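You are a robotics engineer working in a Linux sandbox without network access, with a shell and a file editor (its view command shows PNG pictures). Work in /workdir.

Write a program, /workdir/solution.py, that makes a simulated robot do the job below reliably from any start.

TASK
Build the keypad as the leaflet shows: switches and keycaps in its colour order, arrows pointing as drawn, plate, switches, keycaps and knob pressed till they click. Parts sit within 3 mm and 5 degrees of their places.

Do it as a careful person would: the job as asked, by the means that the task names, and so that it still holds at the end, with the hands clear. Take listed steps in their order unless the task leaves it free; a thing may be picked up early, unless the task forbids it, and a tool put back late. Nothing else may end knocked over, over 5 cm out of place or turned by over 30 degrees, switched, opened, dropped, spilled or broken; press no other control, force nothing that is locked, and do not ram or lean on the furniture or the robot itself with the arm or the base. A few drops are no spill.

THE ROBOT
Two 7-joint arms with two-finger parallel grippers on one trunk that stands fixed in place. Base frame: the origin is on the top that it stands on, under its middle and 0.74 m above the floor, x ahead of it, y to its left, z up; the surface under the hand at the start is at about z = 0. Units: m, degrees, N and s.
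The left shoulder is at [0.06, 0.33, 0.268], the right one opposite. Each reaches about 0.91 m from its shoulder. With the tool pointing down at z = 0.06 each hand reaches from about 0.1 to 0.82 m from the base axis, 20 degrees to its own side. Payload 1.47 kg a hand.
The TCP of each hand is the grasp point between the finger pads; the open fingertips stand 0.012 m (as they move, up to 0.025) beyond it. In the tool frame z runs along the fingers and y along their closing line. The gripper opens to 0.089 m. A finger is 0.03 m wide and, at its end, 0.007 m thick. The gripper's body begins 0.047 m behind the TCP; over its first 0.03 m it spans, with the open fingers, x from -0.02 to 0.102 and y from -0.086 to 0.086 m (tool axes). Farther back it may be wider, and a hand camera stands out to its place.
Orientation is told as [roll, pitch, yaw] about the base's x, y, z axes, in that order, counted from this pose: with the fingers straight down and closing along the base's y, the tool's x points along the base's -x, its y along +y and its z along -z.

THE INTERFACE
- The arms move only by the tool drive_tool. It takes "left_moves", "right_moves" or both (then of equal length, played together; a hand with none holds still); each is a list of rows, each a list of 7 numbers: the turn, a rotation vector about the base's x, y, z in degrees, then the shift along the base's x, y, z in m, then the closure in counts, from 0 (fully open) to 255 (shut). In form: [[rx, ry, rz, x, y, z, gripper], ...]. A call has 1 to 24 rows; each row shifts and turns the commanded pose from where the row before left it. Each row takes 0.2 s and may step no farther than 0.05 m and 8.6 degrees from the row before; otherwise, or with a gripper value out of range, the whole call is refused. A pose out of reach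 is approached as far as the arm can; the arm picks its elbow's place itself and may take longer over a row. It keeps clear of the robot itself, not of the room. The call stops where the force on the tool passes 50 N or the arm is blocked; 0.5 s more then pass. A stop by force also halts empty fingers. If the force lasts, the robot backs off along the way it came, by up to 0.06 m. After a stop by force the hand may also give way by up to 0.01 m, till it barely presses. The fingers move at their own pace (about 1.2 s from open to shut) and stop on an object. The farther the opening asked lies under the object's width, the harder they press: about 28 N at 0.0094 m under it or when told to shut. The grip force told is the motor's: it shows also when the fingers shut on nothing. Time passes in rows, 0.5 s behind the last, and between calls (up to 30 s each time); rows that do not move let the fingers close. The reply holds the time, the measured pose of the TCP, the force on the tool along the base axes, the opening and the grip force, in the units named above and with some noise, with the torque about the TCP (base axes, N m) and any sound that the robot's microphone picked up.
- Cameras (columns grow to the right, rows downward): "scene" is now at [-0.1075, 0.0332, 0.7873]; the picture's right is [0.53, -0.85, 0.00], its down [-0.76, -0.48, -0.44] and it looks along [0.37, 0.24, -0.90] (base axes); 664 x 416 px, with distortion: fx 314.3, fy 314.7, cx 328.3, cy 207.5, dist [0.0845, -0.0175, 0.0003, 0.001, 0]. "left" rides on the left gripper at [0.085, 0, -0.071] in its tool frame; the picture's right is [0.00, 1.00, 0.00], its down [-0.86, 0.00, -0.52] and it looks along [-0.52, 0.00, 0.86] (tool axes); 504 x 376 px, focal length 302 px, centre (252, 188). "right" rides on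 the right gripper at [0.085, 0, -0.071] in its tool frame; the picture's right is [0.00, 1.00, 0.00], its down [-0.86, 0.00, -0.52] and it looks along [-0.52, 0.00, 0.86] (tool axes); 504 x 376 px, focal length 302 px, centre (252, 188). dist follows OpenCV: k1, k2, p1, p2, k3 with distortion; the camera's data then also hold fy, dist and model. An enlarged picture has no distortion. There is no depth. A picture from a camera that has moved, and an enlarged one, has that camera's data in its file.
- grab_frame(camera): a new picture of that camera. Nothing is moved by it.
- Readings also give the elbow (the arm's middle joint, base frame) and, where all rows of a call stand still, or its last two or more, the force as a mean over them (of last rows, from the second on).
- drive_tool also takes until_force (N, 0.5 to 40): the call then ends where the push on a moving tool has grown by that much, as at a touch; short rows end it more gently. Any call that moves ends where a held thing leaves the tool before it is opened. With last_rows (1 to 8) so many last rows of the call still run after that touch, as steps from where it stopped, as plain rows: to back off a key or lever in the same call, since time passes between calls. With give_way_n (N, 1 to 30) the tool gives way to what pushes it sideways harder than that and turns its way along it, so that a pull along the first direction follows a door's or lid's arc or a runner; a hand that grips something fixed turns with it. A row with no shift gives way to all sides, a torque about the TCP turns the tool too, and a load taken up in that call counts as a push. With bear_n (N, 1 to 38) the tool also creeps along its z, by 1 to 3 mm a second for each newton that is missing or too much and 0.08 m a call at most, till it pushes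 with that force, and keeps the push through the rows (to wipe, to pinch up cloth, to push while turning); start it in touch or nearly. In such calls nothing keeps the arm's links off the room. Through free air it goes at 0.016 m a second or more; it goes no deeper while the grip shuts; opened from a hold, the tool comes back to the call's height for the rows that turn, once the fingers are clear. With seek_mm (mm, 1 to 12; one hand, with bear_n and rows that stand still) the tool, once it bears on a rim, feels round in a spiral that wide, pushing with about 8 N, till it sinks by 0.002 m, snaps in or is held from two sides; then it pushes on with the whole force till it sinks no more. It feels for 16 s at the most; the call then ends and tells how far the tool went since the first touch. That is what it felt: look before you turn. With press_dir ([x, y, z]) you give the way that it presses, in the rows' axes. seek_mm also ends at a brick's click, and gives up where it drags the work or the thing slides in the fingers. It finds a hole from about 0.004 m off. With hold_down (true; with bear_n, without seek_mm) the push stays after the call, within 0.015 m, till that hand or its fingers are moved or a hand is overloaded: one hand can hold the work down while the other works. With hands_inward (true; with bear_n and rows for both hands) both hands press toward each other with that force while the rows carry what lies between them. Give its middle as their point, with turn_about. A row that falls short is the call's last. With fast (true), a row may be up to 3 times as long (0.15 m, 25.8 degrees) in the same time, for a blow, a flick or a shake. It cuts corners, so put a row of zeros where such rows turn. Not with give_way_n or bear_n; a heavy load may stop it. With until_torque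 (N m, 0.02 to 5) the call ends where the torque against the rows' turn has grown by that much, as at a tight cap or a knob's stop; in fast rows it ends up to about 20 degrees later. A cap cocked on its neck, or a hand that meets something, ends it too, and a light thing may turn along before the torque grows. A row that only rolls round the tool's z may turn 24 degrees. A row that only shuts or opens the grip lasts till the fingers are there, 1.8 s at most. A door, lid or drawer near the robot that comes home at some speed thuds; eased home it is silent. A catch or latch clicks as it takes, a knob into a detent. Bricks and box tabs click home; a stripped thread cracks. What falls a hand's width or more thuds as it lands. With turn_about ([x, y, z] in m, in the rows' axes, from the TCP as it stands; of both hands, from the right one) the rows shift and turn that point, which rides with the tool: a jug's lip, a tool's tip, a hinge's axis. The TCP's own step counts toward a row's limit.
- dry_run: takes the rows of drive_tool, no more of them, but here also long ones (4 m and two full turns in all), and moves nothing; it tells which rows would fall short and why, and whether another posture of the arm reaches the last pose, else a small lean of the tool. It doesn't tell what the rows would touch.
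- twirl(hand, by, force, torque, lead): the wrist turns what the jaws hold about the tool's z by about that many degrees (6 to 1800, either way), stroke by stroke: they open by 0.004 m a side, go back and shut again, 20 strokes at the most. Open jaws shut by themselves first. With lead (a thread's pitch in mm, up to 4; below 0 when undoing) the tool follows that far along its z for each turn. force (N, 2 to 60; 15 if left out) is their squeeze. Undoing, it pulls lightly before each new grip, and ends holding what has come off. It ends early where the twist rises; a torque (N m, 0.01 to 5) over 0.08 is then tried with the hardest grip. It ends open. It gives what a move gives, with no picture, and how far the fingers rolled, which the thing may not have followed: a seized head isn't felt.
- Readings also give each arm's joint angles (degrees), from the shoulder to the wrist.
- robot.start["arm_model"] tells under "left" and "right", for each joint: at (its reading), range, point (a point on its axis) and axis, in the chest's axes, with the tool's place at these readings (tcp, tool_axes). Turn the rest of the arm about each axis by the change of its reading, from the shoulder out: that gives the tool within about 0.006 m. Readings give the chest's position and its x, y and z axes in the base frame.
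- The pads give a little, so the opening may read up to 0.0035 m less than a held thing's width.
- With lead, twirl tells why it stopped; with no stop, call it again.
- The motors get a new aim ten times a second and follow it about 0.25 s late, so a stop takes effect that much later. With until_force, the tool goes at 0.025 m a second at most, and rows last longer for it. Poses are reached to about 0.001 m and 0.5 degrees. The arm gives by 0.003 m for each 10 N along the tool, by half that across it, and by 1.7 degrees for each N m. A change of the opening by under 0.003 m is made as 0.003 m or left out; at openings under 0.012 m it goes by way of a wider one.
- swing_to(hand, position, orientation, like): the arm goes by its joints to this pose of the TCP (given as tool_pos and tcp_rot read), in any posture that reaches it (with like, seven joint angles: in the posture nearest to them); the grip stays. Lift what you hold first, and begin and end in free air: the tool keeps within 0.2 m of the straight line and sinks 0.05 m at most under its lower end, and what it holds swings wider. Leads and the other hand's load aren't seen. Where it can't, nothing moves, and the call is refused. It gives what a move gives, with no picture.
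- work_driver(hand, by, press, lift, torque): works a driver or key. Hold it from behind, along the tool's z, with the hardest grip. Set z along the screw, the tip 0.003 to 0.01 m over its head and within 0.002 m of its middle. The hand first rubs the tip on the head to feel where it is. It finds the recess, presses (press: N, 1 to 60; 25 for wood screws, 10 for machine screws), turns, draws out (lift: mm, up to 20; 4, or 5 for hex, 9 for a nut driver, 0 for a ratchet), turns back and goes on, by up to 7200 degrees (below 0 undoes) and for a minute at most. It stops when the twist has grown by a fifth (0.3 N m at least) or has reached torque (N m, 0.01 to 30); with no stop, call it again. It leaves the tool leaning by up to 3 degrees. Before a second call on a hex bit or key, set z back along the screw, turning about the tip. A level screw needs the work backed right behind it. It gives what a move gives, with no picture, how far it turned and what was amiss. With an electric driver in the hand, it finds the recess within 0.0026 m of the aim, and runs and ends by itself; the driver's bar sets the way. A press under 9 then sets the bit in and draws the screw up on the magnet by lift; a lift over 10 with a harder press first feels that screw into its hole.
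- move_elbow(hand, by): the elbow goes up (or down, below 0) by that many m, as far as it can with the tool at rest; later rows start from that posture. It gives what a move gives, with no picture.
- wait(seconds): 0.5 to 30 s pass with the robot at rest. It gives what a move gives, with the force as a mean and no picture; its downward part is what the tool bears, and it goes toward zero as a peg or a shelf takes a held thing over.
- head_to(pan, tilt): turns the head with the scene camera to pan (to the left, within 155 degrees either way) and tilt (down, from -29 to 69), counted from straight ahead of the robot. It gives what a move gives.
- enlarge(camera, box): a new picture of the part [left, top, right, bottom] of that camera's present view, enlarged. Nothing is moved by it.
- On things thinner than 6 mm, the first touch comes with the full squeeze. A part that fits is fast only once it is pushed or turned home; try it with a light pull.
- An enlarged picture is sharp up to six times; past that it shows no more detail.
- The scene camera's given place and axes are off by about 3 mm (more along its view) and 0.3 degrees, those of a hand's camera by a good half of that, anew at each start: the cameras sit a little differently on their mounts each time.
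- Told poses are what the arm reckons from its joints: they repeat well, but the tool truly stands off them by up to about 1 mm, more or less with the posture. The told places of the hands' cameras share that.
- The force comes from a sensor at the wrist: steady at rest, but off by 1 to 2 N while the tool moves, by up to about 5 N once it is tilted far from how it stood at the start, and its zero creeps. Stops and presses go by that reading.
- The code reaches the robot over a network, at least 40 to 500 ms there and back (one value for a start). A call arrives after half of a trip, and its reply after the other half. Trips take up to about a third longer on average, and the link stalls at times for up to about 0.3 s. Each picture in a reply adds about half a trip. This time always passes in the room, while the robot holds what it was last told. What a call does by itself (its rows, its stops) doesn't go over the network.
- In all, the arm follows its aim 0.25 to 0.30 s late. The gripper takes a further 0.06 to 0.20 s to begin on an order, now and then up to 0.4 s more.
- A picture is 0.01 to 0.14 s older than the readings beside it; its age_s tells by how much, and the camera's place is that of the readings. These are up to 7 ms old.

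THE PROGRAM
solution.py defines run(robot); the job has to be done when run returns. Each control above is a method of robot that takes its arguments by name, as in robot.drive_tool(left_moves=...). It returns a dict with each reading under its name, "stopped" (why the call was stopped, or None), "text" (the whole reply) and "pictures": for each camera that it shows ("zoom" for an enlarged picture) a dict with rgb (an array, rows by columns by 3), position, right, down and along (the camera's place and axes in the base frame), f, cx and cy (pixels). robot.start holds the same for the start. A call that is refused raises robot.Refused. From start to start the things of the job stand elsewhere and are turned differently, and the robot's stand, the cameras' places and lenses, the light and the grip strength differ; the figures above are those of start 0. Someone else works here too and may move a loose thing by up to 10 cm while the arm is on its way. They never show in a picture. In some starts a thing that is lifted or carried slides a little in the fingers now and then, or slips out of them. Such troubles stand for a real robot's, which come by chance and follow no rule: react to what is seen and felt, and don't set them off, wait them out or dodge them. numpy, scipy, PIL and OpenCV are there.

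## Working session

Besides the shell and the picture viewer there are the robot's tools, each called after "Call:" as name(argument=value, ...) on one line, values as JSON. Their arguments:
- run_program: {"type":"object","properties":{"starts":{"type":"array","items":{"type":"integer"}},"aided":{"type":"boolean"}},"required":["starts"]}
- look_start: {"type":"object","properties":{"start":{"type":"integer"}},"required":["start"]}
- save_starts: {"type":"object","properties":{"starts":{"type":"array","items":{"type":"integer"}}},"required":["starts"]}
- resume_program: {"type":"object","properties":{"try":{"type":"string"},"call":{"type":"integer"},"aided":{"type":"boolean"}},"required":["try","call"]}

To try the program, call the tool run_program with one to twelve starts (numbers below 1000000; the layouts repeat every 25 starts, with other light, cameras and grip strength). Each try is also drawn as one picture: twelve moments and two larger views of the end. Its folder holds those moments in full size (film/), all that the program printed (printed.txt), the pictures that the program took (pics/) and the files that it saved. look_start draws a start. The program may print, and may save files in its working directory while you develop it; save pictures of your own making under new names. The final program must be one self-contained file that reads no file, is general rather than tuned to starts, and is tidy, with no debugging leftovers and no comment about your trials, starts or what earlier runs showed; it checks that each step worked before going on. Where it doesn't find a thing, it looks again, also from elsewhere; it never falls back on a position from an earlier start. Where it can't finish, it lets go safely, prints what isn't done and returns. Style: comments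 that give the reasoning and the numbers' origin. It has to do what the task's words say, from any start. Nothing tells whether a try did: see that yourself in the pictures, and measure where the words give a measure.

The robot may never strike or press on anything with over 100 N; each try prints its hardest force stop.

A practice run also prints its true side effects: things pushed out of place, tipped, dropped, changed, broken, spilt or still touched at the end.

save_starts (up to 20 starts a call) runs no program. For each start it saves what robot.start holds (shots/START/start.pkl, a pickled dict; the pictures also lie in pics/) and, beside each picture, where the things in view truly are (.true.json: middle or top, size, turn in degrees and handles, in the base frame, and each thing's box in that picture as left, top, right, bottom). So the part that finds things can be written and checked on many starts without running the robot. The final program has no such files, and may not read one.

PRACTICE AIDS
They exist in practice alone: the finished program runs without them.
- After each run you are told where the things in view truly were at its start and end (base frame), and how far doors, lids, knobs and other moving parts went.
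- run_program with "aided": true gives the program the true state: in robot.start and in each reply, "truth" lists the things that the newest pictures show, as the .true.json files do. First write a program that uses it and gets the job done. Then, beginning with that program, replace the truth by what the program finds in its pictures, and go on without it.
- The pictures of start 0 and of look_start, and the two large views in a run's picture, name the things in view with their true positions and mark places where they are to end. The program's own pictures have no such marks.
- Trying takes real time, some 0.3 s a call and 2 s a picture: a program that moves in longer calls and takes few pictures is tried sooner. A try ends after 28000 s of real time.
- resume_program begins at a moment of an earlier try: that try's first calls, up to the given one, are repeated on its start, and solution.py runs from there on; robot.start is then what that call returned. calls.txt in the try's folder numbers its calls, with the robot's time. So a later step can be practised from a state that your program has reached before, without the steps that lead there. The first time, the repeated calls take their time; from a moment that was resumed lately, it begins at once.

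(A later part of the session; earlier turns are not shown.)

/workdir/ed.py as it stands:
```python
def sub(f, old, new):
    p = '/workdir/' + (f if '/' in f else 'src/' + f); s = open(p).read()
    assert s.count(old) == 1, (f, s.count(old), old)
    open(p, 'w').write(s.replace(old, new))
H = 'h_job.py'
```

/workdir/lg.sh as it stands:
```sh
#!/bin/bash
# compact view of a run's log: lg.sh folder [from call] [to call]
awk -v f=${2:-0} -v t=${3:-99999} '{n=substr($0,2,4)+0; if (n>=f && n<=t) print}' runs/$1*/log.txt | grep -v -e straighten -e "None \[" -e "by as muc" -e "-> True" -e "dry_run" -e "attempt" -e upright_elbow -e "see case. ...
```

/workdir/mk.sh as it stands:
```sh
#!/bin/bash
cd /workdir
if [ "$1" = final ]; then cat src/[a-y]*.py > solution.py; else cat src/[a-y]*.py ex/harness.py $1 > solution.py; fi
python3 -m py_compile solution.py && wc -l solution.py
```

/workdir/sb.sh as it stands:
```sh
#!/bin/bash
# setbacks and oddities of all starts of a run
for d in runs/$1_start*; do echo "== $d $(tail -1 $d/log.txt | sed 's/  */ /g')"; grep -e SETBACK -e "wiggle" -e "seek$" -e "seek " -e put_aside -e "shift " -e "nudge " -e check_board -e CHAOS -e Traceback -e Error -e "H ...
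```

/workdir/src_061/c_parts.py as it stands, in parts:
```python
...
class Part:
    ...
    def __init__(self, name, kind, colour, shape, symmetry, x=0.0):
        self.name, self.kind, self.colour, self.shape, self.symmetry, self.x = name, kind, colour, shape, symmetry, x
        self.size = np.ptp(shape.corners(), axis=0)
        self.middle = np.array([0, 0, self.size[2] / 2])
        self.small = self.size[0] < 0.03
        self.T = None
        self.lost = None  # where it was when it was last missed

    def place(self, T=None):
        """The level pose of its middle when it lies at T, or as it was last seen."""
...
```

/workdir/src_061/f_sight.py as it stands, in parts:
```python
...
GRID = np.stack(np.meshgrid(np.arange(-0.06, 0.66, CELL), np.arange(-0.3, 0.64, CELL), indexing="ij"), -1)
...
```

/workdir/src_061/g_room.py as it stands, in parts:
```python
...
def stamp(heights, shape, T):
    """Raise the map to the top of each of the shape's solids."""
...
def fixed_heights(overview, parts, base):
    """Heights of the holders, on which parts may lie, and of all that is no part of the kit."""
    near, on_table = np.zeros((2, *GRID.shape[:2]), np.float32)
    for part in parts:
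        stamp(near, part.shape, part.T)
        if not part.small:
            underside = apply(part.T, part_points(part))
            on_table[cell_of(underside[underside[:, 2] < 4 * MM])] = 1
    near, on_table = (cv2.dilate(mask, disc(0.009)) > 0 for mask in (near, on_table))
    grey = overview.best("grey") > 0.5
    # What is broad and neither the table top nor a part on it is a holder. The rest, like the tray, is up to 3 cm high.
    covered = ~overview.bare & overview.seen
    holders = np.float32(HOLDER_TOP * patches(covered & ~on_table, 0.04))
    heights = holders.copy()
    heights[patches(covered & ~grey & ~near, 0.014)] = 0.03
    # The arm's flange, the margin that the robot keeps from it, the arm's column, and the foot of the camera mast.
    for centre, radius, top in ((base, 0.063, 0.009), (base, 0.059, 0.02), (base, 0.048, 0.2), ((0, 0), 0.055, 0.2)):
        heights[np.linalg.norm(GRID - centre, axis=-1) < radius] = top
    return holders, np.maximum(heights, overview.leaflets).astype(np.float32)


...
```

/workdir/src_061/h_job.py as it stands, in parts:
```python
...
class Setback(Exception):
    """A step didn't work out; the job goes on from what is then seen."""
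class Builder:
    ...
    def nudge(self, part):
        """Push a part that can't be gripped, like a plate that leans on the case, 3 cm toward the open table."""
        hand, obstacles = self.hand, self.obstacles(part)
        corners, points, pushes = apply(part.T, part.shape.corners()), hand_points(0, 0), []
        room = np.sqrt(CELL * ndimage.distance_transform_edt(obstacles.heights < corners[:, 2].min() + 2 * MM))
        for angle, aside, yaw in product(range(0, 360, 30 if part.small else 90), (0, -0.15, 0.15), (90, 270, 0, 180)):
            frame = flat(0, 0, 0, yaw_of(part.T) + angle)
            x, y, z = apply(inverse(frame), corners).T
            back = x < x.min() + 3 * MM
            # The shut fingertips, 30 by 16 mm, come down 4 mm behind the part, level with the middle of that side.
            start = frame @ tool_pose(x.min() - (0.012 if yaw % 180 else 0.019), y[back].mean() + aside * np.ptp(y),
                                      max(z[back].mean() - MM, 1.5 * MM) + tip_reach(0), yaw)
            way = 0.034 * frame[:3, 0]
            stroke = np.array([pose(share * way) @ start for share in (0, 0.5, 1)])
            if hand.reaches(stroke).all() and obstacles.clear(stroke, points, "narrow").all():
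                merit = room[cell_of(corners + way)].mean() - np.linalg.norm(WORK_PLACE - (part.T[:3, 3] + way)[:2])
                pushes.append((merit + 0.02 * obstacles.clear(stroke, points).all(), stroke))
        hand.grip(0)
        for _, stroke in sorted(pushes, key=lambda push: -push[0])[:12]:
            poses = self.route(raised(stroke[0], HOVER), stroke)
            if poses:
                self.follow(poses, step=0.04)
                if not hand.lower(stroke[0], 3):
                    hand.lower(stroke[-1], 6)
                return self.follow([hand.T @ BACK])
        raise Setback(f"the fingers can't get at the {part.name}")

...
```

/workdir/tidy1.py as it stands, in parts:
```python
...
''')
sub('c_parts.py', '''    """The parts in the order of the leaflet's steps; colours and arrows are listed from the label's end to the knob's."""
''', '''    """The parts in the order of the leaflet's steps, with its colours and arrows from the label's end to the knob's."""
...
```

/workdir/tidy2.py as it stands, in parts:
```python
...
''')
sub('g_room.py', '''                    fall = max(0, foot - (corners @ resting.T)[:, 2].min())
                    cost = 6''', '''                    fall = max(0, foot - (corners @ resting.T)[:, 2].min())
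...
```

Call:
run_program(starts=[37,38,39,40,41,42,43,44,45,47,49,63])

```text
start 37: the program ran to its end; ended at 892 s after 494 calls; force stops 0; side effects: none; picture: runs/065_start37/film.png
truly, at the start (base frame, m): keypad case middle [0.228, 0.16, 0.01], turned -168.0 degrees; keypad board middle [0.187, 0.05, 0.015], turned 54.0 degrees; switch plate middle [0.304, -0.008, 0.017], turned -94.0 degrees; red key switch middle [0.097, 0.224, 0.008], turned -173.0 degrees; blue key switch middle [0.477, 0.125, 0.008], turned -168.0 degrees; yellow key switch middle [0.311, 0.45, 0.008], turned 155.0 degrees; green keycap middle [0.41, 0.455, 0.006], turned -162.0 degrees; orange keycap middle [0.335, 0.199, 0.006], turned 83.0 degrees; purple keycap middle [0.102, 0.179, 0.006], turned 49.0 degrees; teal keycap middle [0.311, 0.329, 0.012], turned -25.0 degrees; volume knob middle [0.396, 0.177, 0.008], turned -28.0 degrees; leaflet middle [0.603, 0.138, 0.133], turned -91.0 degrees; plate holder middle [0.304, -0.008, 0.007], turned -94.0 degrees; scrap tray middle [0.36, -0.19, 0.013], turned -90.0 degrees; phone case pack middle [0.798, -0.034, 0.248], turned -90.0 degrees; switch holder middle [0.341, 0.339, 0.003], turned -90.0 degrees
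truly, at the end (base frame, m): keypad case middle [0.226, 0.156, 0.01], turned -167.0 degrees; keypad board middle [0.226, 0.155, 0.022], turned -167.0 degrees; switch plate middle [0.226, 0.156, 0.019], turned -167.0 degrees; red key switch middle [0.27, 0.166, 0.024], turned 103.0 degrees; orange keycap middle [0.251, 0.162, 0.033], turned 103.0 degrees; purple keycap middle [0.233, 0.157, 0.033], turned -167.0 degrees; teal keycap middle [0.214, 0.153, 0.033], turned -167.0 degrees; volume knob middle [0.187, 0.146, 0.03], turned 123.0 degrees; plate holder middle [0.304, -0.008, 0.007], turned -94.0 degrees; switch holder middle [0.341, 0.339, 0.003], turned -90.0 degrees; clear dome middle [0.395, -0.503, 0.026], turned -90.0 degrees; camera parts holder middle [0.33, -0.545, 0.003], turned -90.0 degrees; leaflet middle [0.599, -0.4, 0.133], turned -90.0 degrees; scrap tray middle [0.36, -0.19, 0.013], turned -90.0 degrees; new lens middle [0.25, -0.23, 0.012], turned -90.0 degrees; leaflet middle [0.603, 0.138, 0.133], turned -91.0 degrees

start 38: the program ran to its end; ended at 964 s after 521 calls; force stops 0; side effects: none; picture: runs/065_start38/film.png
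truly, at the start (base frame, m): keypad case middle [0.305, 0.16, 0.01], turned 26.0 degrees; keypad board middle [0.139, 0.008, 0.014], turned -28.0 degrees; switch plate middle [0.276, -0.006, 0.017], turned -84.0 degrees; red key switch middle [0.415, 0.161, 0.008], turned -85.0 degrees; blue key switch middle [0.164, 0.341, 0.008], turned 72.0 degrees; brown key switch middle [0.182, 0.153, 0.008], turned -165.0 degrees; yellow key switch middle [0.446, 0.028, 0.008], turned 99.0 degrees; green keycap middle [0.204, 0.377, 0.01], turned -54.0 degrees; orange keycap middle [0.503, 0.422, 0.006], turned 120.0 degrees; purple keycap middle [0.154, 0.244, 0.006], turned 88.0 degrees; teal keycap middle [0.286, 0.33, 0.012], turned -149.0 degrees; volume knob middle [0.174, -0.083, 0.014], turned 13.0 degrees; leaflet middle [0.605, 0.159, 0.133], turned -91.0 degrees; switch holder middle [0.32, 0.337, 0.003], turned -90.0 degrees; phone case pack middle [0.798, -0.034, 0.248], turned -90.0 degrees; plate holder middle [0.276, -0.006, 0.007], turned -84.0 degrees
truly, at the end (base frame, m): keypad case middle [0.306, 0.159, 0.01], turned 26.0 degrees; switch plate middle [0.306, 0.159, 0.019], turned 26.0 degrees; red key switch middle [0.265, 0.14, 0.024], turned 116.0 degrees; blue key switch middle [0.282, 0.148, 0.024], turned 116.0 degrees; brown key switch middle [0.299, 0.156, 0.024], turned -154.0 degrees; yellow key switch middle [0.317, 0.165, 0.024], turned 26.0 degrees; green keycap middle [0.265, 0.14, 0.033], turned 26.0 degrees; orange keycap middle [0.282, 0.148, 0.033], turned -64.0 degrees; purple keycap middle [0.299, 0.156, 0.033], turned 26.0 degrees; teal keycap middle [0.317, 0.165, 0.033], turned 26.0 degrees; volume knob middle [0.342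, 0.178, 0.03], turned 55.0 degrees; switch holder middle [0.32, 0.337, 0.003], turned -90.0 degrees; plate holder middle [0.276, -0.006, 0.007], turned -84.0 degrees; leaflet middle [0.605, 0.159, 0.133], turned -91.0 degrees; clear dome middle [0.395, -0.503, 0.026], turned -90.0 degrees; camera parts holder middle [0.33, -0.545, 0.003], turned -90.0 degrees

start 39: the program ran to its end; ended at 706 s after 497 calls; force stops 0; side effects: none; picture: runs/065_start39/film.png
truly, at the start (base frame, m): keypad case middle [0.231, 0.071, 0.01], turned 81.0 degrees; keypad board middle [0.347, -0.155, 0.016], turned -180.0 degrees; switch plate middle [0.235, -0.117, 0.017], turned -86.0 degrees; red key switch middle [0.179, 0.34, 0.008], turned 115.0 degrees; brown key switch middle [0.154, 0.098, 0.008], turned -180.0 degrees; yellow key switch middle [0.163, 0.188, 0.008], turned 111.0 degrees; green keycap middle [0.33, -0.001, 0.006], turned 37.0 degrees; orange keycap middle [0.382, 0.299, 0.009], turned -91.0 degrees; teal keycap middle [0.348, 0.082, 0.006], turned -71.0 degrees; volume knob middle [0.333, 0.162, 0.014], turned 139.0 degrees; leaflet middle [0.549, 0.07, 0.133], turned -90.0 degrees; phone case pack middle [0.748, -0.134, 0.248], turned -90.0 degrees; switch holder middle [0.325, 0.227, 0.003], turned -91.0 degrees; earphone pack middle [0.737, -0.287, 0.248], turned -90.0 degrees; plate holder middle [0.235, -0.117, 0.007], turned -86.0 degrees
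truly, at the end (base frame, m): keypad case middle [0.232, 0.071, 0.01], turned 81.0 degrees; keypad board middle [0.231, 0.071, 0.022], turned 81.0 degrees; switch plate middle [0.232, 0.071, 0.019], turned 81.0 degrees; blue key switch middle [0.227, 0.045, 0.024], turned -99.0 degrees; brown key switch middle [0.23, 0.064, 0.024], turned -99.0 degrees; yellow key switch middle [0.234, 0.083, 0.024], turned -99.0 degrees; green keycap middle [0.224, 0.027, 0.033], turned 81.0 degrees; orange keycap middle [0.227, 0.045, 0.033], turned 81.0 degrees; purple keycap middle [0.23, 0.064, 0.033], turned 81.0 degrees; teal keycap middle [0.234, 0.083, 0.033], turned 81.0 degrees; volume knob middle [0.238, 0.111, 0.03], turned -49.0 degrees; clear dome middle [0.345, -0.603, 0.026], turned -90.0 degrees; leaflet middle [0.548, -0.5, 0.133], turned -90.0 degrees; camera parts holder middle [0.28, -0.645, 0.003], turned -90.0 degrees; new lens middle [0.2, -0.33, 0.012], turned -90.0 degrees; scrap tray middle [0.31, -0.29, 0.013], turned -90.0 degrees

start 40: the program ran to its end; ended at 729 s after 478 calls; force stops 0; side effects: none; picture: runs/065_start40/film.png
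truly, at the start (base frame, m): keypad case middle [0.276, 0.116, 0.01], turned -105.0 degrees; keypad board middle [0.127, 0.147, 0.01], turned -99.0 degrees; switch plate middle [0.309, -0.064, 0.017], turned -89.0 degrees; red key switch middle [0.218, 0.276, 0.014], turned -161.0 degrees; blue key switch middle [0.289, 0.245, 0.014], turned 5.0 degrees; brown key switch middle [0.169, 0.0, 0.008], turned -22.0 degrees; yellow key switch middle [0.329, 0.409, 0.008], turned -153.0 degrees; green keycap middle [0.179, 0.162, 0.006], turned 122.0 degrees; orange keycap middle [0.298, 0.318, 0.012], turned 105.0 degrees; purple keycap middle [0.43, 0.377, 0.006], turned 17.0 degrees; volume knob middle [0.376, 0.262, 0.014], turned 37.0 degrees; leaflet middle [0.538, 0.11, 0.133], turned -91.0 degrees; phone case pack middle [0.748, -0.084, 0.248], turned -90.0 degrees; plate holder middle [0.309, -0.064, 0.007], turned -89.0 degrees; card reader pack middle [0.745, 0.07, 0.488], turned -90.0 degrees; holder pack middle [0.75, -0.084, 0.488], turned -90.0 degrees
truly, at the end (base frame, m): keypad case middle [0.276, 0.116, 0.01], turned -105.0 degrees; keypad board middle [0.276, 0.117, 0.022], turned -105.0 degrees; switch plate middle [0.276, 0.116, 0.019], turned -105.0 degrees; yellow key switch middle [0.273, 0.105, 0.024], turned 165.0 degrees; green keycap middle [0.288, 0.16, 0.033], turned -105.0 degrees; orange keycap middle [0.283, 0.141, 0.033], turned 75.0 degrees; purple keycap middle [0.278, 0.123, 0.033], turned -105.0 degrees; teal keycap middle [0.273, 0.105, 0.033], turned -105.0 degrees; volume knob middle [0.266, 0.078, 0.03], turned 66.0 degrees; clear dome middle [0.345, -0.553, 0.026], turned -90.0 degrees; camera parts holder middle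 [0.28, -0.595, 0.003], turned -90.0 degrees; leaflet middle [0.549, -0.45, 0.133], turned -90.0 degrees; new lens middle [0.2, -0.28, 0.012], turned -90.0 degrees; scrap tray middle [0.31, -0.24, 0.013], turned -90.0 degrees

start 41: the program ran to its end; ended at 631 s after 470 calls; force stops 0; side effects: none; picture: runs/065_start41/film.png
truly, at the start (base frame, m): keypad case middle [0.239, 0.133, 0.01], turned 9.0 degrees; keypad board middle [0.197, -0.041, 0.015], turned -93.0 degrees; switch plate middle [0.312, -0.001, 0.017], turned -88.0 degrees; red key switch middle [0.427, 0.13, 0.008], turned 149.0 degrees; blue key switch middle [0.194, 0.237, 0.007], turned -33.0 degrees; brown key switch middle [0.197, 0.194, 0.008], turned -111.0 degrees; yellow key switch middle [0.431, 0.185, 0.008], turned -82.0 degrees; green keycap middle [0.35, 0.205, 0.006], turned 88.0 degrees; orange keycap middle [0.405, 0.47, 0.006], turned 49.0 degrees; purple keycap middle [0.099, 0.199, 0.006], turned 47.0 degrees; teal keycap middle [0.246, 0.349, 0.012], turned -107.0 degrees; volume knob middle [0.478, -0.039, 0.008], turned -97.0 degrees; leaflet middle [0.602, 0.212, 0.133], turned -89.0 degrees; plate holder middle [0.312, -0.001, 0.007], turned -88.0 degrees; scrap tray middle [0.36, -0.19, 0.013], turned -90.0 degrees; phone case pack middle [0.798, -0.033, 0.248], turned -90.0 degrees
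truly, at the end (base frame, m): keypad case middle [0.239, 0.133, 0.01], turned 8.0 degrees; keypad board middle [0.239, 0.133, 0.022], turned 8.0 degrees; switch plate middle [0.239, 0.133, 0.019], turned 8.0 degrees; red key switch middle [0.195, 0.126, 0.024], turned -82.0 degrees; blue key switch middle [0.213, 0.129, 0.024], turned 9.0 degrees; brown key switch middle [0.232, 0.132, 0.024], turned -82.0 degrees; yellow key switch middle [0.251, 0.135, 0.024], turned 9.0 degrees; green keycap middle [0.195, 0.126, 0.033], turned 8.0 degrees; orange keycap middle [0.213, 0.129, 0.033], turned -172.0 degrees; purple keycap middle [0.232, 0.132, 0.033], turned 8.0 degrees; teal keycap middle [0.251, 0.135, 0.033], turned 8.0 degrees; volume knob middle [0.279, 0.139, 0.03], turned -67.0 degrees; clear dome middle [0.395, -0.503, 0.026], turned -90.0 degrees; camera parts holder middle [0.33, -0.545, 0.003], turned -90.0 degrees; leaflet middle [0.599, -0.4, 0.133], turned -90.0 degrees; new lens middle [0.25, -0.23, 0.012], turned -90.0 degrees

start 42: the program ran to its end; ended at 839 s after 471 calls; force stops 0; side effects: none; picture: runs/065_start42/film.png
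truly, at the start (base frame, m): keypad case middle [0.402, 0.162, 0.01], turned 164.0 degrees; keypad board middle [0.228, 0.067, 0.018], turned -86.0 degrees; switch plate middle [0.32, -0.01, 0.017], turned -90.0 degrees; blue key switch middle [0.288, 0.245, 0.008], turned -46.0 degrees; brown key switch middle [0.238, 0.262, 0.008], turned -133.0 degrees; yellow key switch middle [0.352, 0.24, 0.008], turned 77.0 degrees; green keycap middle [0.174, 0.229, 0.006], turned 113.0 degrees; orange keycap middle [0.42, 0.429, 0.006], turned 20.0 degrees; purple keycap middle [0.213, 0.193, 0.006], turned 167.0 degrees; teal keycap middle [0.268, 0.162, 0.006], turned -87.0 degrees; volume knob middle [0.458, -0.023, 0.008], turned 97.0 degrees; leaflet middle [0.599, 0.17, 0.133], turned -90.0 degrees; plate holder middle [0.32, -0.01, 0.007], turned -90.0 degrees; phone case pack middle [0.798, -0.033, 0.248], turned -90.0 degrees; scrap tray middle [0.36, -0.19, 0.013], turned -90.0 degrees; switch holder middle [0.278, 0.382, 0.003], turned -88.0 degrees
truly, at the end (base frame, m): keypad case middle [0.399, 0.16, 0.01], turned 119.0 degrees; keypad board middle [0.399, 0.16, 0.022], turned 119.0 degrees; switch plate middle [0.399, 0.16, 0.019], turned 119.0 degrees; blue key switch middle [0.412, 0.137, 0.024], turned 29.0 degrees; brown key switch middle [0.403, 0.154, 0.024], turned 29.0 degrees; yellow key switch middle [0.394, 0.17, 0.024], turned 120.0 degrees; green keycap middle [0.421, 0.12, 0.033], turned 119.0 degrees; orange keycap middle [0.412, 0.137, 0.033], turned -61.0 degrees; purple keycap middle [0.403, 0.154, 0.033], turned 119.0 degrees; teal keycap middle [0.394, 0.17, 0.033], turned 119.0 degrees; volume knob middle [0.38, 0.195, 0.03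], turned -35.0 degrees; clear dome middle [0.395, -0.503, 0.026], turned -90.0 degrees; camera parts holder middle [0.33, -0.545, 0.003], turned -90.0 degrees; switch holder middle [0.278, 0.382, 0.003], turned -88.0 degrees; leaflet middle [0.599, -0.4, 0.133], turned -90.0 degrees; new lens middle [0.25, -0.23, 0.012], turned -90.0 degrees

start 43: the program ran to its end; ended at 587 s after 435 calls; force stops 0; side effects: none; picture: runs/065_start43/film.png
truly, at the start (base frame, m): keypad case middle [0.257, 0.078, 0.01], turned -93.0 degrees; keypad board middle [0.125, 0.059, 0.01], turned 92.0 degrees; switch plate middle [0.347, -0.117, 0.017], turned -93.0 degrees; red key switch middle [0.168, 0.182, 0.008], turned -121.0 degrees; blue key switch middle [0.141, -0.052, 0.008], turned 83.0 degrees; brown key switch middle [0.42, 0.052, 0.008], turned -39.0 degrees; yellow key switch middle [0.46, 0.336, 0.008], turned 6.0 degrees; green keycap middle [0.154, 0.068, 0.006], turned -3.0 degrees; orange keycap middle [0.315, -0.002, 0.006], turned 163.0 degrees; purple keycap middle [0.369, 0.103, 0.006], turned -119.0 degrees; teal keycap middle [0.445, 0.122, 0.006], turned -147.0 degrees; volume knob middle [0.174, -0.098, 0.008], turned -167.0 degrees; leaflet middle [0.599, 0.07, 0.133], turned -90.0 degrees; plate holder middle [0.347, -0.117, 0.007], turned -93.0 degrees; switch holder middle [0.32, 0.237, 0.003], turned -90.0 degrees
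truly, at the end (base frame, m): keypad case middle [0.257, 0.078, 0.01], turned -93.0 degrees; keypad board middle [0.257, 0.078, 0.022], turned -93.0 degrees; switch plate middle [0.257, 0.078, 0.019], turned -93.0 degrees; red key switch middle [0.26, 0.123, 0.024], turned -93.0 degrees; blue key switch middle [0.258, 0.104, 0.024], turned -93.0 degrees; brown key switch middle [0.257, 0.085, 0.024], turned -3.0 degrees; yellow key switch middle [0.256, 0.066, 0.024], turned -3.0 degrees; green keycap middle [0.26, 0.123, 0.033], turned -93.0 degrees; orange keycap middle [0.258, 0.104, 0.033], turned -3.0 degrees; purple keycap middle [0.257, 0.085, 0.033], turned -93.0 degrees; teal keycap middle [0.256, 0.066, 0.033], turned -93.0 degrees; volume knob middle [0.255, 0.038, 0.03], turned -151.0 degrees; clear dome middle [0.395, -0.603, 0.026], turned -90.0 degrees; camera parts holder middle [0.33, -0.645, 0.003], turned -90.0 degrees; new lens middle [0.25, -0.33, 0.012], turned -90.0 degrees; switch holder middle [0.32, 0.237, 0.003], turned -90.0 degrees

start 44: the program ran to its end; ended at 602 s after 432 calls; force stops 0; side effects: none; picture: runs/065_start44/film.png
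truly, at the start (base frame, m): keypad case middle [0.242, 0.169, 0.01], turned 18.0 degrees; keypad board middle [0.23, -0.088, 0.016], turned 176.0 degrees; switch plate middle [0.317, -0.021, 0.017], turned -83.0 degrees; red key switch middle [0.11, 0.212, 0.008], turned 91.0 degrees; blue key switch middle [0.464, 0.401, 0.008], turned -94.0 degrees; brown key switch middle [0.321, 0.318, 0.014], turned 92.0 degrees; yellow key switch middle [0.118, 0.112, 0.008], turned 77.0 degrees; green keycap middle [0.363, 0.146, 0.006], turned -45.0 degrees; orange keycap middle [0.4, 0.229, 0.006], turned -77.0 degrees; purple keycap middle [0.464, 0.27, 0.006], turned -80.0 degrees; volume knob middle [0.408, 0.17, 0.008], turned -54.0 degrees; leaflet middle [0.595, 0.139, 0.133], turned -90.0 degrees; plate holder middle [0.317, -0.021, 0.007], turned -83.0 degrees; phone case pack middle [0.798, -0.034, 0.248], turned -90.0 degrees; switch holder middle [0.32, 0.337, 0.003], turned -90.0 degrees; scrap tray middle [0.36, -0.19, 0.013], turned -90.0 degrees
truly, at the end (base frame, m): keypad case middle [0.243, 0.169, 0.01], turned 18.0 degrees; keypad board middle [0.243, 0.169, 0.022], turned 18.0 degrees; switch plate middle [0.243, 0.169, 0.019], turned 18.0 degrees; green keycap middle [0.2, 0.155, 0.033], turned 18.0 degrees; orange keycap middle [0.218, 0.161, 0.033], turned 108.0 degrees; purple keycap middle [0.236, 0.167, 0.033], turned 18.0 degrees; teal keycap middle [0.254, 0.173, 0.033], turned 18.0 degrees; volume knob middle [0.281, 0.182, 0.03], turned -61.0 degrees; switch holder middle [0.32, 0.337, 0.003], turned -90.0 degrees; plate holder middle [0.317, -0.021, 0.007], turned -83.0 degrees; leaflet middle [0.595, 0.139, 0.133], turned -90.0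 degrees; clear dome middle [0.395, -0.503, 0.026], turned -90.0 degrees; camera parts holder middle [0.33, -0.545, 0.003], turned -90.0 degrees; leaflet middle [0.599, -0.4, 0.133], turned -90.0 degrees; scrap tray middle [0.36, -0.19, 0.013], turned -90.0 degrees; new lens middle [0.25, -0.23, 0.012], turned -90.0 degrees

start 45: the program ran to its end; ended at 658 s after 456 calls; force stops 0; side effects: none; picture: runs/065_start45/film.png
truly, at the start (base frame, m): keypad case middle [0.189, 0.167, 0.01], turned -141.0 degrees; keypad board middle [0.198, 0.004, 0.019], turned 13.0 degrees; switch plate middle [0.32, -0.01, 0.017], turned -90.0 degrees; red key switch middle [0.394, 0.153, 0.008], turned 25.0 degrees; blue key switch middle [0.323, 0.466, 0.008], turned 64.0 degrees; brown key switch middle [0.303, 0.424, 0.007], turned 26.0 degrees; yellow key switch middle [0.395, 0.335, 0.014], turned -156.0 degrees; green keycap middle [0.458, 0.356, 0.006], turned -177.0 degrees; orange keycap middle [0.278, 0.455, 0.006], turned -49.0 degrees; purple keycap middle [0.357, 0.11, 0.006], turned 156.0 degrees; teal keycap middle [0.415, 0.242, 0.006], turned -11.0 degrees; volume knob middle [0.064, 0.07, 0.008], turned -95.0 degrees; leaflet middle [0.599, 0.17, 0.133], turned -90.0 degrees; plate holder middle [0.32, -0.01, 0.007], turned -90.0 degrees; switch holder middle [0.32, 0.337, 0.003], turned -90.0 degrees; scrap tray middle [0.36, -0.19, 0.013], turned -90.0 degrees
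truly, at the end (base frame, m): keypad case middle [0.188, 0.163, 0.01], turned -141.0 degrees; keypad board middle [0.188, 0.163, 0.022], turned -141.0 degrees; switch plate middle [0.188, 0.163, 0.019], turned -141.0 degrees; red key switch middle [0.223, 0.191, 0.024], turned 39.0 degrees; green keycap middle [0.223, 0.191, 0.033], turned -142.0 degrees; orange keycap middle [0.208, 0.179, 0.033], turned -142.0 degrees; purple keycap middle [0.194, 0.167, 0.033], turned -142.0 degrees; teal keycap middle [0.179, 0.155, 0.033], turned -142.0 degrees; volume knob middle [0.156, 0.138, 0.03], turned -81.0 degrees; clear dome middle [0.395, -0.503, 0.026], turned -90.0 degrees; camera parts holder middle [0.33, -0.545, 0.003], turned -90.0 degrees; leaflet middle [0.599, -0.4, 0.133], turned -90.0 degrees; switch holder middle [0.32, 0.337, 0.003], turned -90.0 degrees; new lens middle [0.25, -0.23, 0.012], turned -90.0 degrees

start 47: the program ran to its end; ended at 816 s after 564 calls; force stops 0; side effects: none; picture: runs/065_start47/film.png
truly, at the start (base frame, m): keypad case middle [0.346, 0.225, 0.01], turned -42.0 degrees; keypad board middle [0.201, 0.135, 0.016], turned -98.0 degrees; switch plate middle [0.315, 0.062, 0.017], turned -89.0 degrees; red key switch middle [0.45, 0.2, 0.008], turned 115.0 degrees; blue key switch middle [0.232, 0.279, 0.008], turned 61.0 degrees; brown key switch middle [0.336, 0.482, 0.008], turned 133.0 degrees; green keycap middle [0.431, 0.529, 0.006], turned -174.0 degrees; orange keycap middle [0.334, 0.406, 0.012], turned 132.0 degrees; volume knob middle [0.133, 0.056, 0.008], turned 78.0 degrees; switch holder middle [0.32, 0.379, 0.003], turned -90.0 degrees; plate holder middle [0.315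, 0.062, 0.007], turned -89.0 degrees; leaflet middle [0.58, 0.272, 0.133], turned -91.0 degrees; scrap tray middle [0.36, -0.14, 0.013], turned -90.0 degrees; phone case pack middle [0.798, 0.016, 0.248], turned -90.0 degrees; new lens middle [0.25, -0.18, 0.012], turned -90.0 degrees; holder pack middle [0.8, 0.016, 0.488], turned -90.0 degrees
truly, at the end (base frame, m): keypad case middle [0.345, 0.224, 0.01], turned -42.0 degrees; keypad board middle [0.345, 0.225, 0.022], turned -42.0 degrees; switch plate middle [0.345, 0.224, 0.019], turned -42.0 degrees; red key switch middle [0.311, 0.255, 0.024], turned -42.0 degrees; blue key switch middle [0.325, 0.242, 0.024], turned 48.0 degrees; yellow key switch middle [0.354, 0.216, 0.024], turned 48.0 degrees; green keycap middle [0.311, 0.255, 0.033], turned -42.0 degrees; orange keycap middle [0.325, 0.242, 0.033], turned 138.0 degrees; purple keycap middle [0.34, 0.229, 0.033], turned -42.0 degrees; teal keycap middle [0.354, 0.216, 0.033], turned -43.0 degrees; volume knob middle [0.375, 0.198, 0.03], turned 137.0 degrees; clear dome middle [0.395, -0.453, 0.026], turned -90.0 degrees; switch holder middle [0.32, 0.379, 0.003], turned -90.0 degrees; camera parts holder middle [0.33, -0.495, 0.003], turned -90.0 degrees; leaflet middle [0.58, 0.272, 0.133], turned -91.0 degrees; leaflet middle [0.599, -0.35, 0.133], turned -90.0 degrees

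start 49: the program ran to its end; ended at 804 s after 474 calls; force stops 0; side effects: none; picture: runs/065_start49/film.png
truly, at the start (base frame, m): keypad case middle [0.222, 0.185, 0.01], turned -1.0 degrees; keypad board middle [0.172, 0.299, 0.01], turned 67.0 degrees; switch plate middle [0.314, -0.027, 0.017], turned -87.0 degrees; blue key switch middle [0.335, 0.226, 0.008], turned -152.0 degrees; brown key switch middle [0.231, 0.33, 0.014], turned -70.0 degrees; yellow key switch middle [0.43, 0.243, 0.008], turned 29.0 degrees; green keycap middle [0.425, 0.372, 0.012], turned 131.0 degrees; orange keycap middle [0.333, 0.088, 0.006], turned 3.0 degrees; purple keycap middle [0.394, 0.13, 0.006], turned -94.0 degrees; teal keycap middle [0.448, 0.468, 0.006], turned 53.0 degrees; volume knob middle [0.429, 0.192, 0.008], turned 165.0 degrees; plate holder middle [0.314, -0.027, 0.007], turned -87.0 degrees; switch holder middle [0.32, 0.337, 0.003], turned -90.0 degrees; leaflet middle [0.595, 0.241, 0.133], turned -88.0 degrees; scrap tray middle [0.36, -0.19, 0.013], turned -90.0 degrees; phone case pack middle [0.798, -0.034, 0.248], turned -90.0 degrees
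truly, at the end (base frame, m): keypad case middle [0.247, 0.159, 0.01], turned -1.0 degrees; keypad board middle [0.247, 0.158, 0.022], turned -1.0 degrees; switch plate middle [0.247, 0.159, 0.019], turned -1.0 degrees; blue key switch middle [0.221, 0.159, 0.024], turned -1.0 degrees; yellow key switch middle [0.259, 0.158, 0.024], turned 179.0 degrees; green keycap middle [0.202, 0.16, 0.033], turned -1.0 degrees; orange keycap middle [0.221, 0.159, 0.033], turned 179.0 degrees; purple keycap middle [0.24, 0.159, 0.033], turned -1.0 degrees; teal keycap middle [0.259, 0.158, 0.033], turned -1.0 degrees; volume knob middle [0.287, 0.158, 0.03], turned -77.0 degrees; clear dome middle [0.395, -0.503, 0.026], turned -90.0 degrees; camera parts holder middle [0.33, -0.545, 0.003], turned -90.0 degrees; switch holder middle [0.32, 0.337, 0.003], turned -90.0 degrees; leaflet middle [0.595, 0.241, 0.133], turned -88.0 degrees; leaflet middle [0.599, -0.4, 0.133], turned -90.0 degrees; new lens middle [0.25, -0.23, 0.012], turned -90.0 degrees

start 63: the program ran to its end; ended at 664 s after 469 calls; force stops 0; side effects: none; picture: runs/065_start63/film.png
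truly, at the start (base frame, m): keypad case middle [0.305, 0.16, 0.01], turned 26.0 degrees; keypad board middle [0.139, 0.008, 0.014], turned -28.0 degrees; switch plate middle [0.276, -0.006, 0.017], turned -84.0 degrees; red key switch middle [0.415, 0.161, 0.008], turned -85.0 degrees; brown key switch middle [0.182, 0.153, 0.008], turned -165.0 degrees; yellow key switch middle [0.446, 0.028, 0.008], turned 99.0 degrees; orange keycap middle [0.503, 0.422, 0.006], turned 120.0 degrees; purple keycap middle [0.154, 0.244, 0.006], turned 88.0 degrees; teal keycap middle [0.286, 0.33, 0.012], turned -149.0 degrees; volume knob middle [0.174, -0.083, 0.014], turned 13.0 degrees; leaflet middle [0.605, 0.159, 0.133], turned -91.0 degrees; switch holder middle [0.32, 0.337, 0.003], turned -90.0 degrees; phone case pack middle [0.798, -0.034, 0.248], turned -90.0 degrees; plate holder middle [0.276, -0.006, 0.007], turned -84.0 degrees; scrap tray middle [0.36, -0.19, 0.013], turned -90.0 degrees; earphone pack middle [0.787, -0.187, 0.248], turned -90.0 degrees
truly, at the end (base frame, m): keypad case middle [0.306, 0.16, 0.01], turned 26.0 degrees; keypad board middle [0.305, 0.16, 0.022], turned 26.0 degrees; switch plate middle [0.306, 0.16, 0.019], turned 26.0 degrees; red key switch middle [0.266, 0.14, 0.024], turned 116.0 degrees; brown key switch middle [0.3, 0.157, 0.024], turned -154.0 degrees; yellow key switch middle [0.317, 0.165, 0.024], turned 26.0 degrees; green keycap middle [0.266, 0.14, 0.033], turned 26.0 degrees; orange keycap middle [0.283, 0.148, 0.033], turned -64.0 degrees; purple keycap middle [0.3, 0.157, 0.033], turned 26.0 degrees; teal keycap middle [0.317, 0.165, 0.033], turned 26.0 degrees; volume knob middle [0.341, 0.178, 0.03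], turned 28.0 degrees; switch holder middle [0.32, 0.337, 0.003], turned -90.0 degrees; plate holder middle [0.276, -0.006, 0.007], turned -84.0 degrees; leaflet middle [0.605, 0.159, 0.133], turned -91.0 degrees; clear dome middle [0.395, -0.503, 0.026], turned -90.0 degrees; camera parts holder middle [0.33, -0.545, 0.003], turned -90.0 degrees
```

```bash
cd /workdir; ./sb.sh 065 | sed 's/[0-9]* wiggle [0-9.]*;//g'; for d in runs/065*; do echo -n "$(grep -c 'HEARD snap' $d/log.txt) "; done
```

```text
== runs/065_start37 [ 494 891] END real 1114 pics 102
108 put_aside;205 ! brown switch has moved;232 put_aside;291 seek;382 put_aside;476 seek;
== runs/065_start38 [ 521 964] END real 1150 pics 104
157 put_aside;274 ! fingers missed the green keycap;294 ! green keycap has moved;320 put_aside;404 put_aside;
== runs/065_start39 [ 497 706] END real 965 pics 101
123 ! red switch has moved;148 put_aside;200 put_aside;285 put_aside;
== runs/065_start40 [ 478 728] END real 956 pics 101
120 put_aside;422 ! knob has moved;
== runs/065_start41 [ 470 631] END real 864 pics 94
146 put_aside;356 put_aside;
== runs/065_start42 [ 471 839] END real 1040 pics 95
41 shift case;50 put_aside;134 put_aside;281 put_aside;
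== runs/065_start43 [ 435 587] END real 848 pics 92
57 put_aside;
== runs/065_start44 [ 432 602] END real 832 pics 90
115 put_aside;
== runs/065_start45 [ 456 658] END real 942 pics 96
177 put_aside;201 seek;260 put_aside;410 put_aside;434 seek;
== runs/065_start47 [ 564 816] END real 1078 pics 106
90 seek;194 ! fingers missed the brown switch;212 ! brown switch has moved;281 put_aside;300 put_aside;420 put_aside;483 put_aside;
== runs/065_start49 [ 474 804] END real 1014 pics 95
38 shift case;47 put_aside;74 put_aside;219 put_aside;
== runs/065_start63 [ 469 664] END real 911 pics 96
143 put_aside;265 put_aside;352 put_aside;
10 10 10 10 10 10 10 10 10 10 10 10 
```

```bash
cd /workdir; grep "seated" runs/065_start37/log.txt | cut -c15-100; python3 - <<'E'
import glob
from PIL import Image, ImageDraw
runs=[f'runs/065_start{s}' for s in (37,38,39,40,41,42,43,44,45,47,49)]+['runs/061_start46','runs/061_start48']
W=Image.new('RGB',(7*220,2*470))
for i,r in enumerate(runs):
    fs=sorted(glob.glob(r+'/pics/*_left.png'))[1:4]
    a=Image.open(fs[0]).convert('RGB').crop((370,0,504,376)).rotate(180); b=Image.open(fs[1]).convert('RGB').crop((0,0,175,376))
    m=b.resize((219,470),Image.LANCZOS); ImageDraw.Draw(m).text((2,2),r[-2:],fill=(255,0,0)); W.paste(m,(i%7*220,i//7*470))
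W.save('v.png')
E
```

```text
  seated True board (0.4,0.1,-0.0 y-0.0 t0.1) q=0.89
  seated True plate (-0.0,-0.0,0.0 y-0.0 t0.0) q=0.92
  seated True red switch (-0.1,-0.0,-0.0 y0.1 t0.0) q=0.89
  seated True blue switch (0.2,-0.1,0.0 y-0.1 t0.0) q=0.88
  seated True brown switch (-0.1,-0.0,0.0 y0.2 t0.0) q=0.84
  seated True yellow switch (0.1,0.1,0.0 y0.2 t0.0) q=0.85
  seated True green keycap (0.3,-0.1,0.0 y-0.1 t0.0) q=0.73
  seated True orange keycap (0.3,-0.1,0.0 y-0.3 t0.0) q=0.82
  seated True purple keycap (-0.1,-0.1,0.0 y0.1 t0.0) q=0.84
  seated True teal keycap (0.0,-0.1,0.0 y0.2 t0.0) q=0.87
  seated True knob (-0.0,0.0,-0.0 y2.9 t0.0) q=0.77
```

View /workdir/v.png

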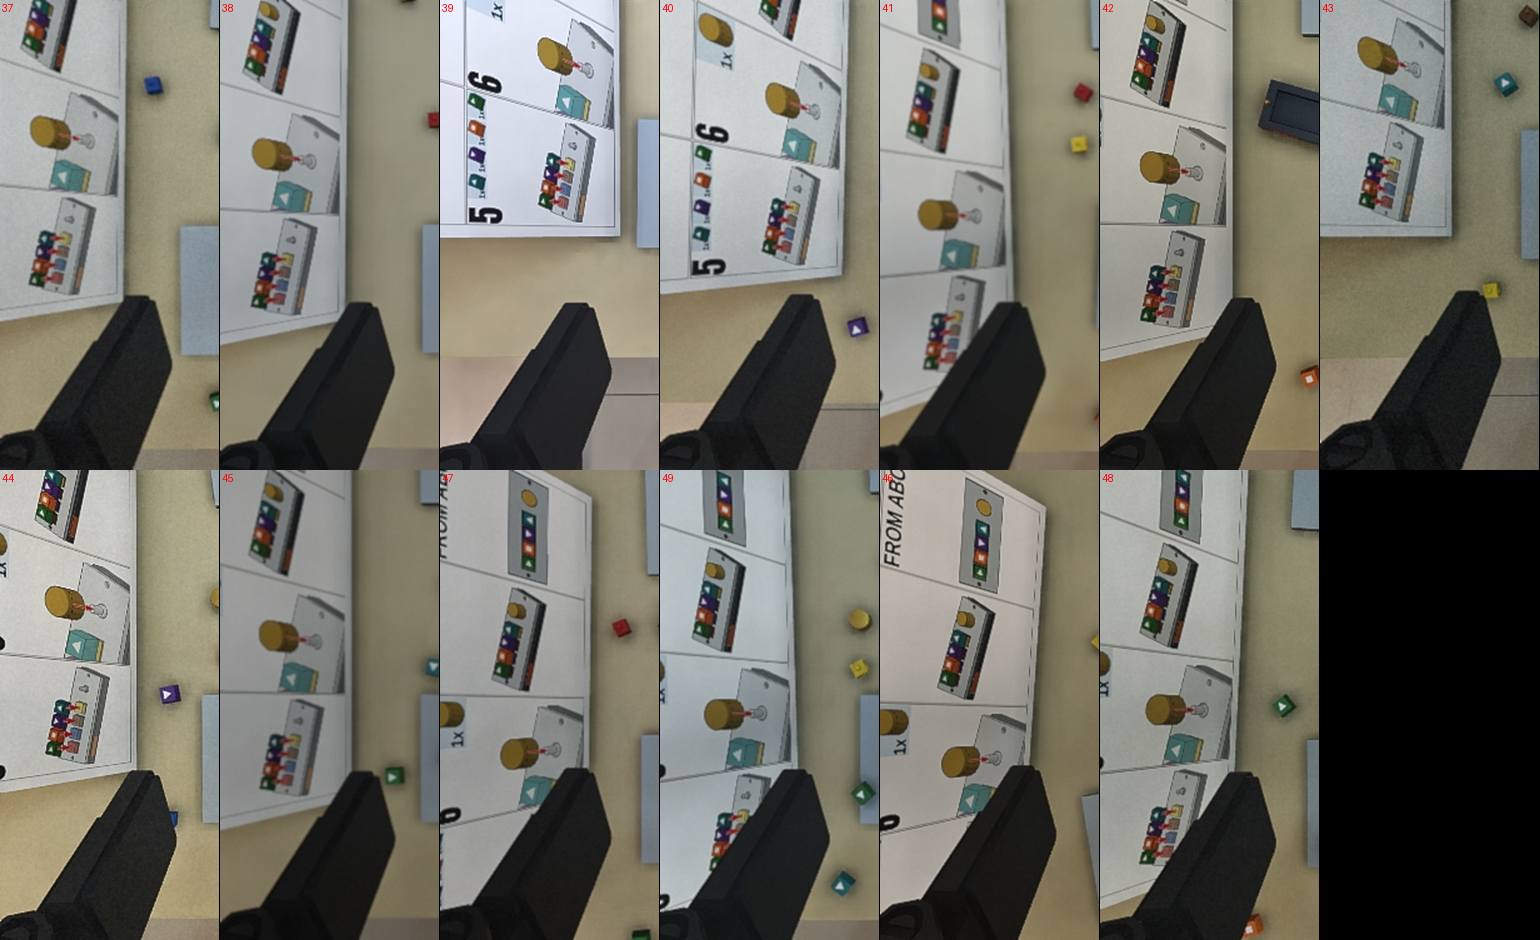

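```bash
cd /workdir && python3 - <<'E'
from ed import *
sub('c_parts.py','''        self.lost = None  # where it was when it was last missed
''','''        self.lost = None  # where it was when it was last missed
        self.hemmed_in = False  # the fingers have found no room at it
''')
sub('g_room.py','''        stamp(near, part.shape, part.T)
''','''        stamp(near, part.shape, part.T)
        if part.hemmed_in:
            # What seemed to stand beside it may be a shadow or a stain, so from now on the fingers feel their way.
            near[np.linalg.norm(GRID - part.T[:2, 3], axis=-1) < part.size[0] / 2 + 0.03] = 1
''')
sub(H,'''        raise Setback(f"the fingers can't get at the {part.name}")''','''        part.hemmed_in = True
        raise Setback(f"the fingers can't get at the {part.name}")''')
E
cat ex/chaos.py; echo 'COLOURS["grey"] = (None, (-1, 0.1), (0.65, 9))' > ex/t2.py; ./mk.sh ex/t2.py
```

```text
# ===== practice only: drops of my own, to exercise the recovery =====
import random
_C = dict(rng=None, done=set(), dragged=0)
_P_DROP = 0.75
_follow = Builder.follow
def _cf(self, poses, **o):
    hand = self.hand
    if _C['rng'] is None: _C['rng'] = random.Random(int(hand.robot.start['left_tool_pos'][0] * 1e5) + 1)
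    rng = _C['rng']
    if self.held and self.held[1].fine and self.held[0].name not in _C['done'] and len(poses) > 2:
        _C['done'].add(self.held[0].name)
        if rng.random() < _P_DROP:
            rows = []
            for A, B in zip((hand.aim, *poses), poses):
                row = row_between(A, B); c = max(1, math.ceil(np.linalg.norm(row[:3]) / 8), math.ceil(np.linalg.norm(row[3:]) / o.get('step', .012)))
                rows += [row / c] * c
            k = min(len(rows) - 1, rng.randint(len(rows) // 4, len(rows) + 2))
            if k > 18: hand.drive(rows[:k - 18]); rows = rows[k - 18:]; k = 18
            opened = max(0, round(255 * (1 - (hand.opening + 0.008) / FULL_OPENING)))
            moves = [[*map(float, r), 255 if i < k - 1 else opened] for i, r in enumerate(rows[:k + 3])]
            hand.read(hand.robot.drive_tool(left_moves=moves)); hand.aim = hand.T
            P('CHAOS dropped', self.held[0].name, desc(hand.T))
            raise Setback('the chaos')
    _follow(self, poses, **o)
Builder.follow = _cf
2138 solution.py
```

Call:
run_program(starts=[21])

```text
start 21: the program ran to its end; ended at 899 s after 633 calls; force stops 0; side effects: none; picture: runs/066_start21/film.png
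truly, at the start (base frame, m): keypad case middle [0.31, 0.215, 0.01], turned -89.0 degrees; keypad board middle [0.139, 0.241, 0.01], turned -17.0 degrees; switch plate middle [0.289, 0.047, 0.017], turned -92.0 degrees; red key switch middle [0.193, 0.357, 0.007], turned 102.0 degrees; blue key switch middle [0.234, 0.251, 0.008], turned -31.0 degrees; brown key switch middle [0.374, 0.177, 0.008], turned 120.0 degrees; yellow key switch middle [0.409, 0.216, 0.008], turned 137.0 degrees; green keycap middle [0.14, 0.074, 0.006], turned -11.0 degrees; orange keycap middle [0.175, 0.308, 0.006], turned -159.0 degrees; volume knob middle [0.371, 0.298, 0.008], turned -160.0 degrees; switch holder middle [0.311, 0.426, 0.003], turned -80.0 degrees; leaflet middle [0.577, 0.278, 0.133], turned -94.0 degrees; plate holder middle [0.289, 0.047, 0.007], turned -92.0 degrees; scrap tray middle [0.36, -0.14, 0.013], turned -90.0 degrees; new lens middle [0.25, -0.18, 0.012], turned -90.0 degrees; phone case pack middle [0.798, 0.016, 0.248], turned -90.0 degrees
truly, at the end (base frame, m): keypad case middle [0.312, 0.215, 0.01], turned -90.0 degrees; keypad board middle [0.312, 0.215, 0.022], turned -90.0 degrees; switch plate middle [0.312, 0.215, 0.019], turned -90.0 degrees; brown key switch middle [0.311, 0.221, 0.024], turned -89.0 degrees; yellow key switch middle [0.312, 0.202, 0.024], turned -179.0 degrees; green keycap middle [0.311, 0.26, 0.033], turned -89.0 degrees; orange keycap middle [0.311, 0.241, 0.033], turned 91.0 degrees; purple keycap middle [0.311, 0.221, 0.033], turned -89.0 degrees; teal keycap middle [0.312, 0.202, 0.033], turned -89.0 degrees; volume knob middle [0.312, 0.175, 0.03], turned -64.0 degrees; switch holder middle [0.311, 0.426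, 0.003], turned -80.0 degrees; clear dome middle [0.395, -0.453, 0.026], turned -90.0 degrees; leaflet middle [0.577, 0.278, 0.133], turned -94.0 degrees; camera parts holder middle [0.33, -0.495, 0.003], turned -90.0 degrees; leaflet middle [0.599, -0.35, 0.133], turned -90.0 degrees
```

```bash
cd /workdir && ./sb.sh 066 | sed 's/[0-9]* wiggle [0-9.]*;//g'
```

```text
== runs/066_start21 [ 633 899] END real 884 pics 127
65 put_aside;89 seek;100 shift plate;104 nudge plate;129 shift plate;133 nudge plate;134 ! fingers can't get at the plate;152 check_board;202 put_aside;221 put_aside;240 put_aside;259 put_aside;312 SETBACK a finger met something beside the blue switch;322 put_aside;457 put_aside;507 put_aside;553 put_aside;611 seek;
```

```bash
cd /workdir && ./mk.sh && cp -r src src_066 2>/dev/null; grep -n hemmed_in src/*.py | cut -c1-110; ./lg.sh 066_start21 190 335 | grep -v -e psf -e "keypad moved" | cut -c1-135
```

```text
2137 solution.py
src/c_parts.py:81:        self.hemmed_in = False  # the fingers have found no room at it
src/g_room.py:27:        if part.hemmed_in:
src/h_job.py:565:        part.hemmed_in = True
193 seated True plate (-0.1,0.1,-0.0 y-0.0 t0.0) q=0.94
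193 take red switch [4]
197 see red switch (202.2,359.5,9.5 y-77.5 t99.3) q=0.97 OK
199 grasp G(fine=False askew=0 c=31.8 (0.0,22.5,5.6 y-90.0 t61.7)) world (192.4,357.4,30.0 y-167.1 t161.0)
201 gripped 15.6
202 put_aside
203 in hand red switch q=0.82 deg [0.1 0.3 0. ] mm [-0.03 1.32 -0.56] freez=-0.72 op=15.6
208 -> False 
208 take red switch [4]
212 see red switch (331.2,320.4,9.4 y-77.8 t99.4) q=0.93 OK
216 see red switch (331.3,321.0,9.6 y-77.7 t99.4) q=0.92 OK
218 grasp G(fine=False askew=15 c=21.5 (0.0,22.5,12.6 y90.0 t90.6)) world (317.1,315.8,28.8 y28.0 t170.0)
220 gripped 16.1
221 put_aside
222 in hand red switch q=0.69 deg [ 0.4 -10.3 -1.2] mm [0.66 1.01 0.71] freez=1.55 op=16.1
227 -> False 
227 take red switch [4]
231 see red switch (327.7,318.9,9.8 y-54.2 t99.2) q=0.90 OK
235 see red switch (327.3,318.2,9.7 y-54.2 t99.5) q=0.93 OK
237 grasp G(fine=False askew=0 c=20.6 (0.0,26.2,6.6 y90.0 t90.5)) world (319.3,312.7,33.5 y32.1 t170.0)
239 gripped 15.6
240 put_aside
241 in hand red switch q=0.88 deg [0.4 0. 0.1] mm [0.02 0.94 0.23] freez=0.61 op=15.6
246 -> False 
246 take red switch [4]
250 see red switch (326.6,320.6,9.8 y-38.9 t99.2) q=0.97 OK
254 see red switch (326.3,319.8,9.3 y-38.9 t99.5) q=0.88 OK
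256 grasp G(fine=False askew=0 c=19.4 (0.0,25.8,10.7 y90.0 t99.5)) world (317.2,308.9,32.4 y48.9 t161.0)
258 gripped 15.6
259 put_aside
260 in hand red switch q=0.86 deg [-0.3 -0.3 -0.1] mm [ 0.03 -0.49 0.15] freez=0.34 op=15.6
265 -> False 
265 take red switch [4]
269 see red switch (331.5,325.8,0.8 y50.5 t0.4) q=0.92 OK
271 grasp G(fine=True askew=0 c=0.0 (5.0,0.0,31.3 y0.0 t180.0)) world (328.7,322.3,31.3 y0.0 t180.0)
273 gripped 14.3
274 insert
278 in hand red switch q=0.80 deg [ 0.4 -0.3 0. ] mm [0.4 0.08 0.08] freez=0.53 op=14.3
282 wiggle 1.500
284 press red switch
297 HEARD snap [-6.9, 1.6, 26.6]
303 seated True red switch (-0.1,-0.0,0.0 y0.0 t0.0) q=0.91
303 take blue switch [4]
307 see blue switch (235.6,251.1,1.0 y59.3 t0.5) q=0.94 OK
309 grasp G(fine=True askew=0 c=0.0 (5.0,0.0,31.3 y0.0 t180.0)) world (239.3,248.9,31.3 y0.0 t180.0)
312 SETBACK a finger met something beside the blue switch
313 take blue switch [4]
317 see blue switch (236.0,250.9,1.1 y59.2 t0.5) q=0.92 OK
319 grasp G(fine=False askew=0 c=10.1 (-0.0,-14.0,26.6 y0.0 t180.0)) world (247.3,244.2,26.6 y0.0 t180.0)
321 gripped 15.6
322 put_aside
323 in hand blue switch q=0.84 deg [-0.2 -0.3 0.4] mm [ 0.02 -0.03 0.73] freez=0.85 op=15.6
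328 -> False 
328 take blue switch [4]
332 see blue switch (246.7,176.5,0.9 y59.7 t0.5) q=0.91 OK
334 grasp G(fine=True askew=0 c=0.0 (5.0,0.0,31.3 y0.0 t180.0)) world (250.5,174.4,31.3 y0.0 t180.0)
```

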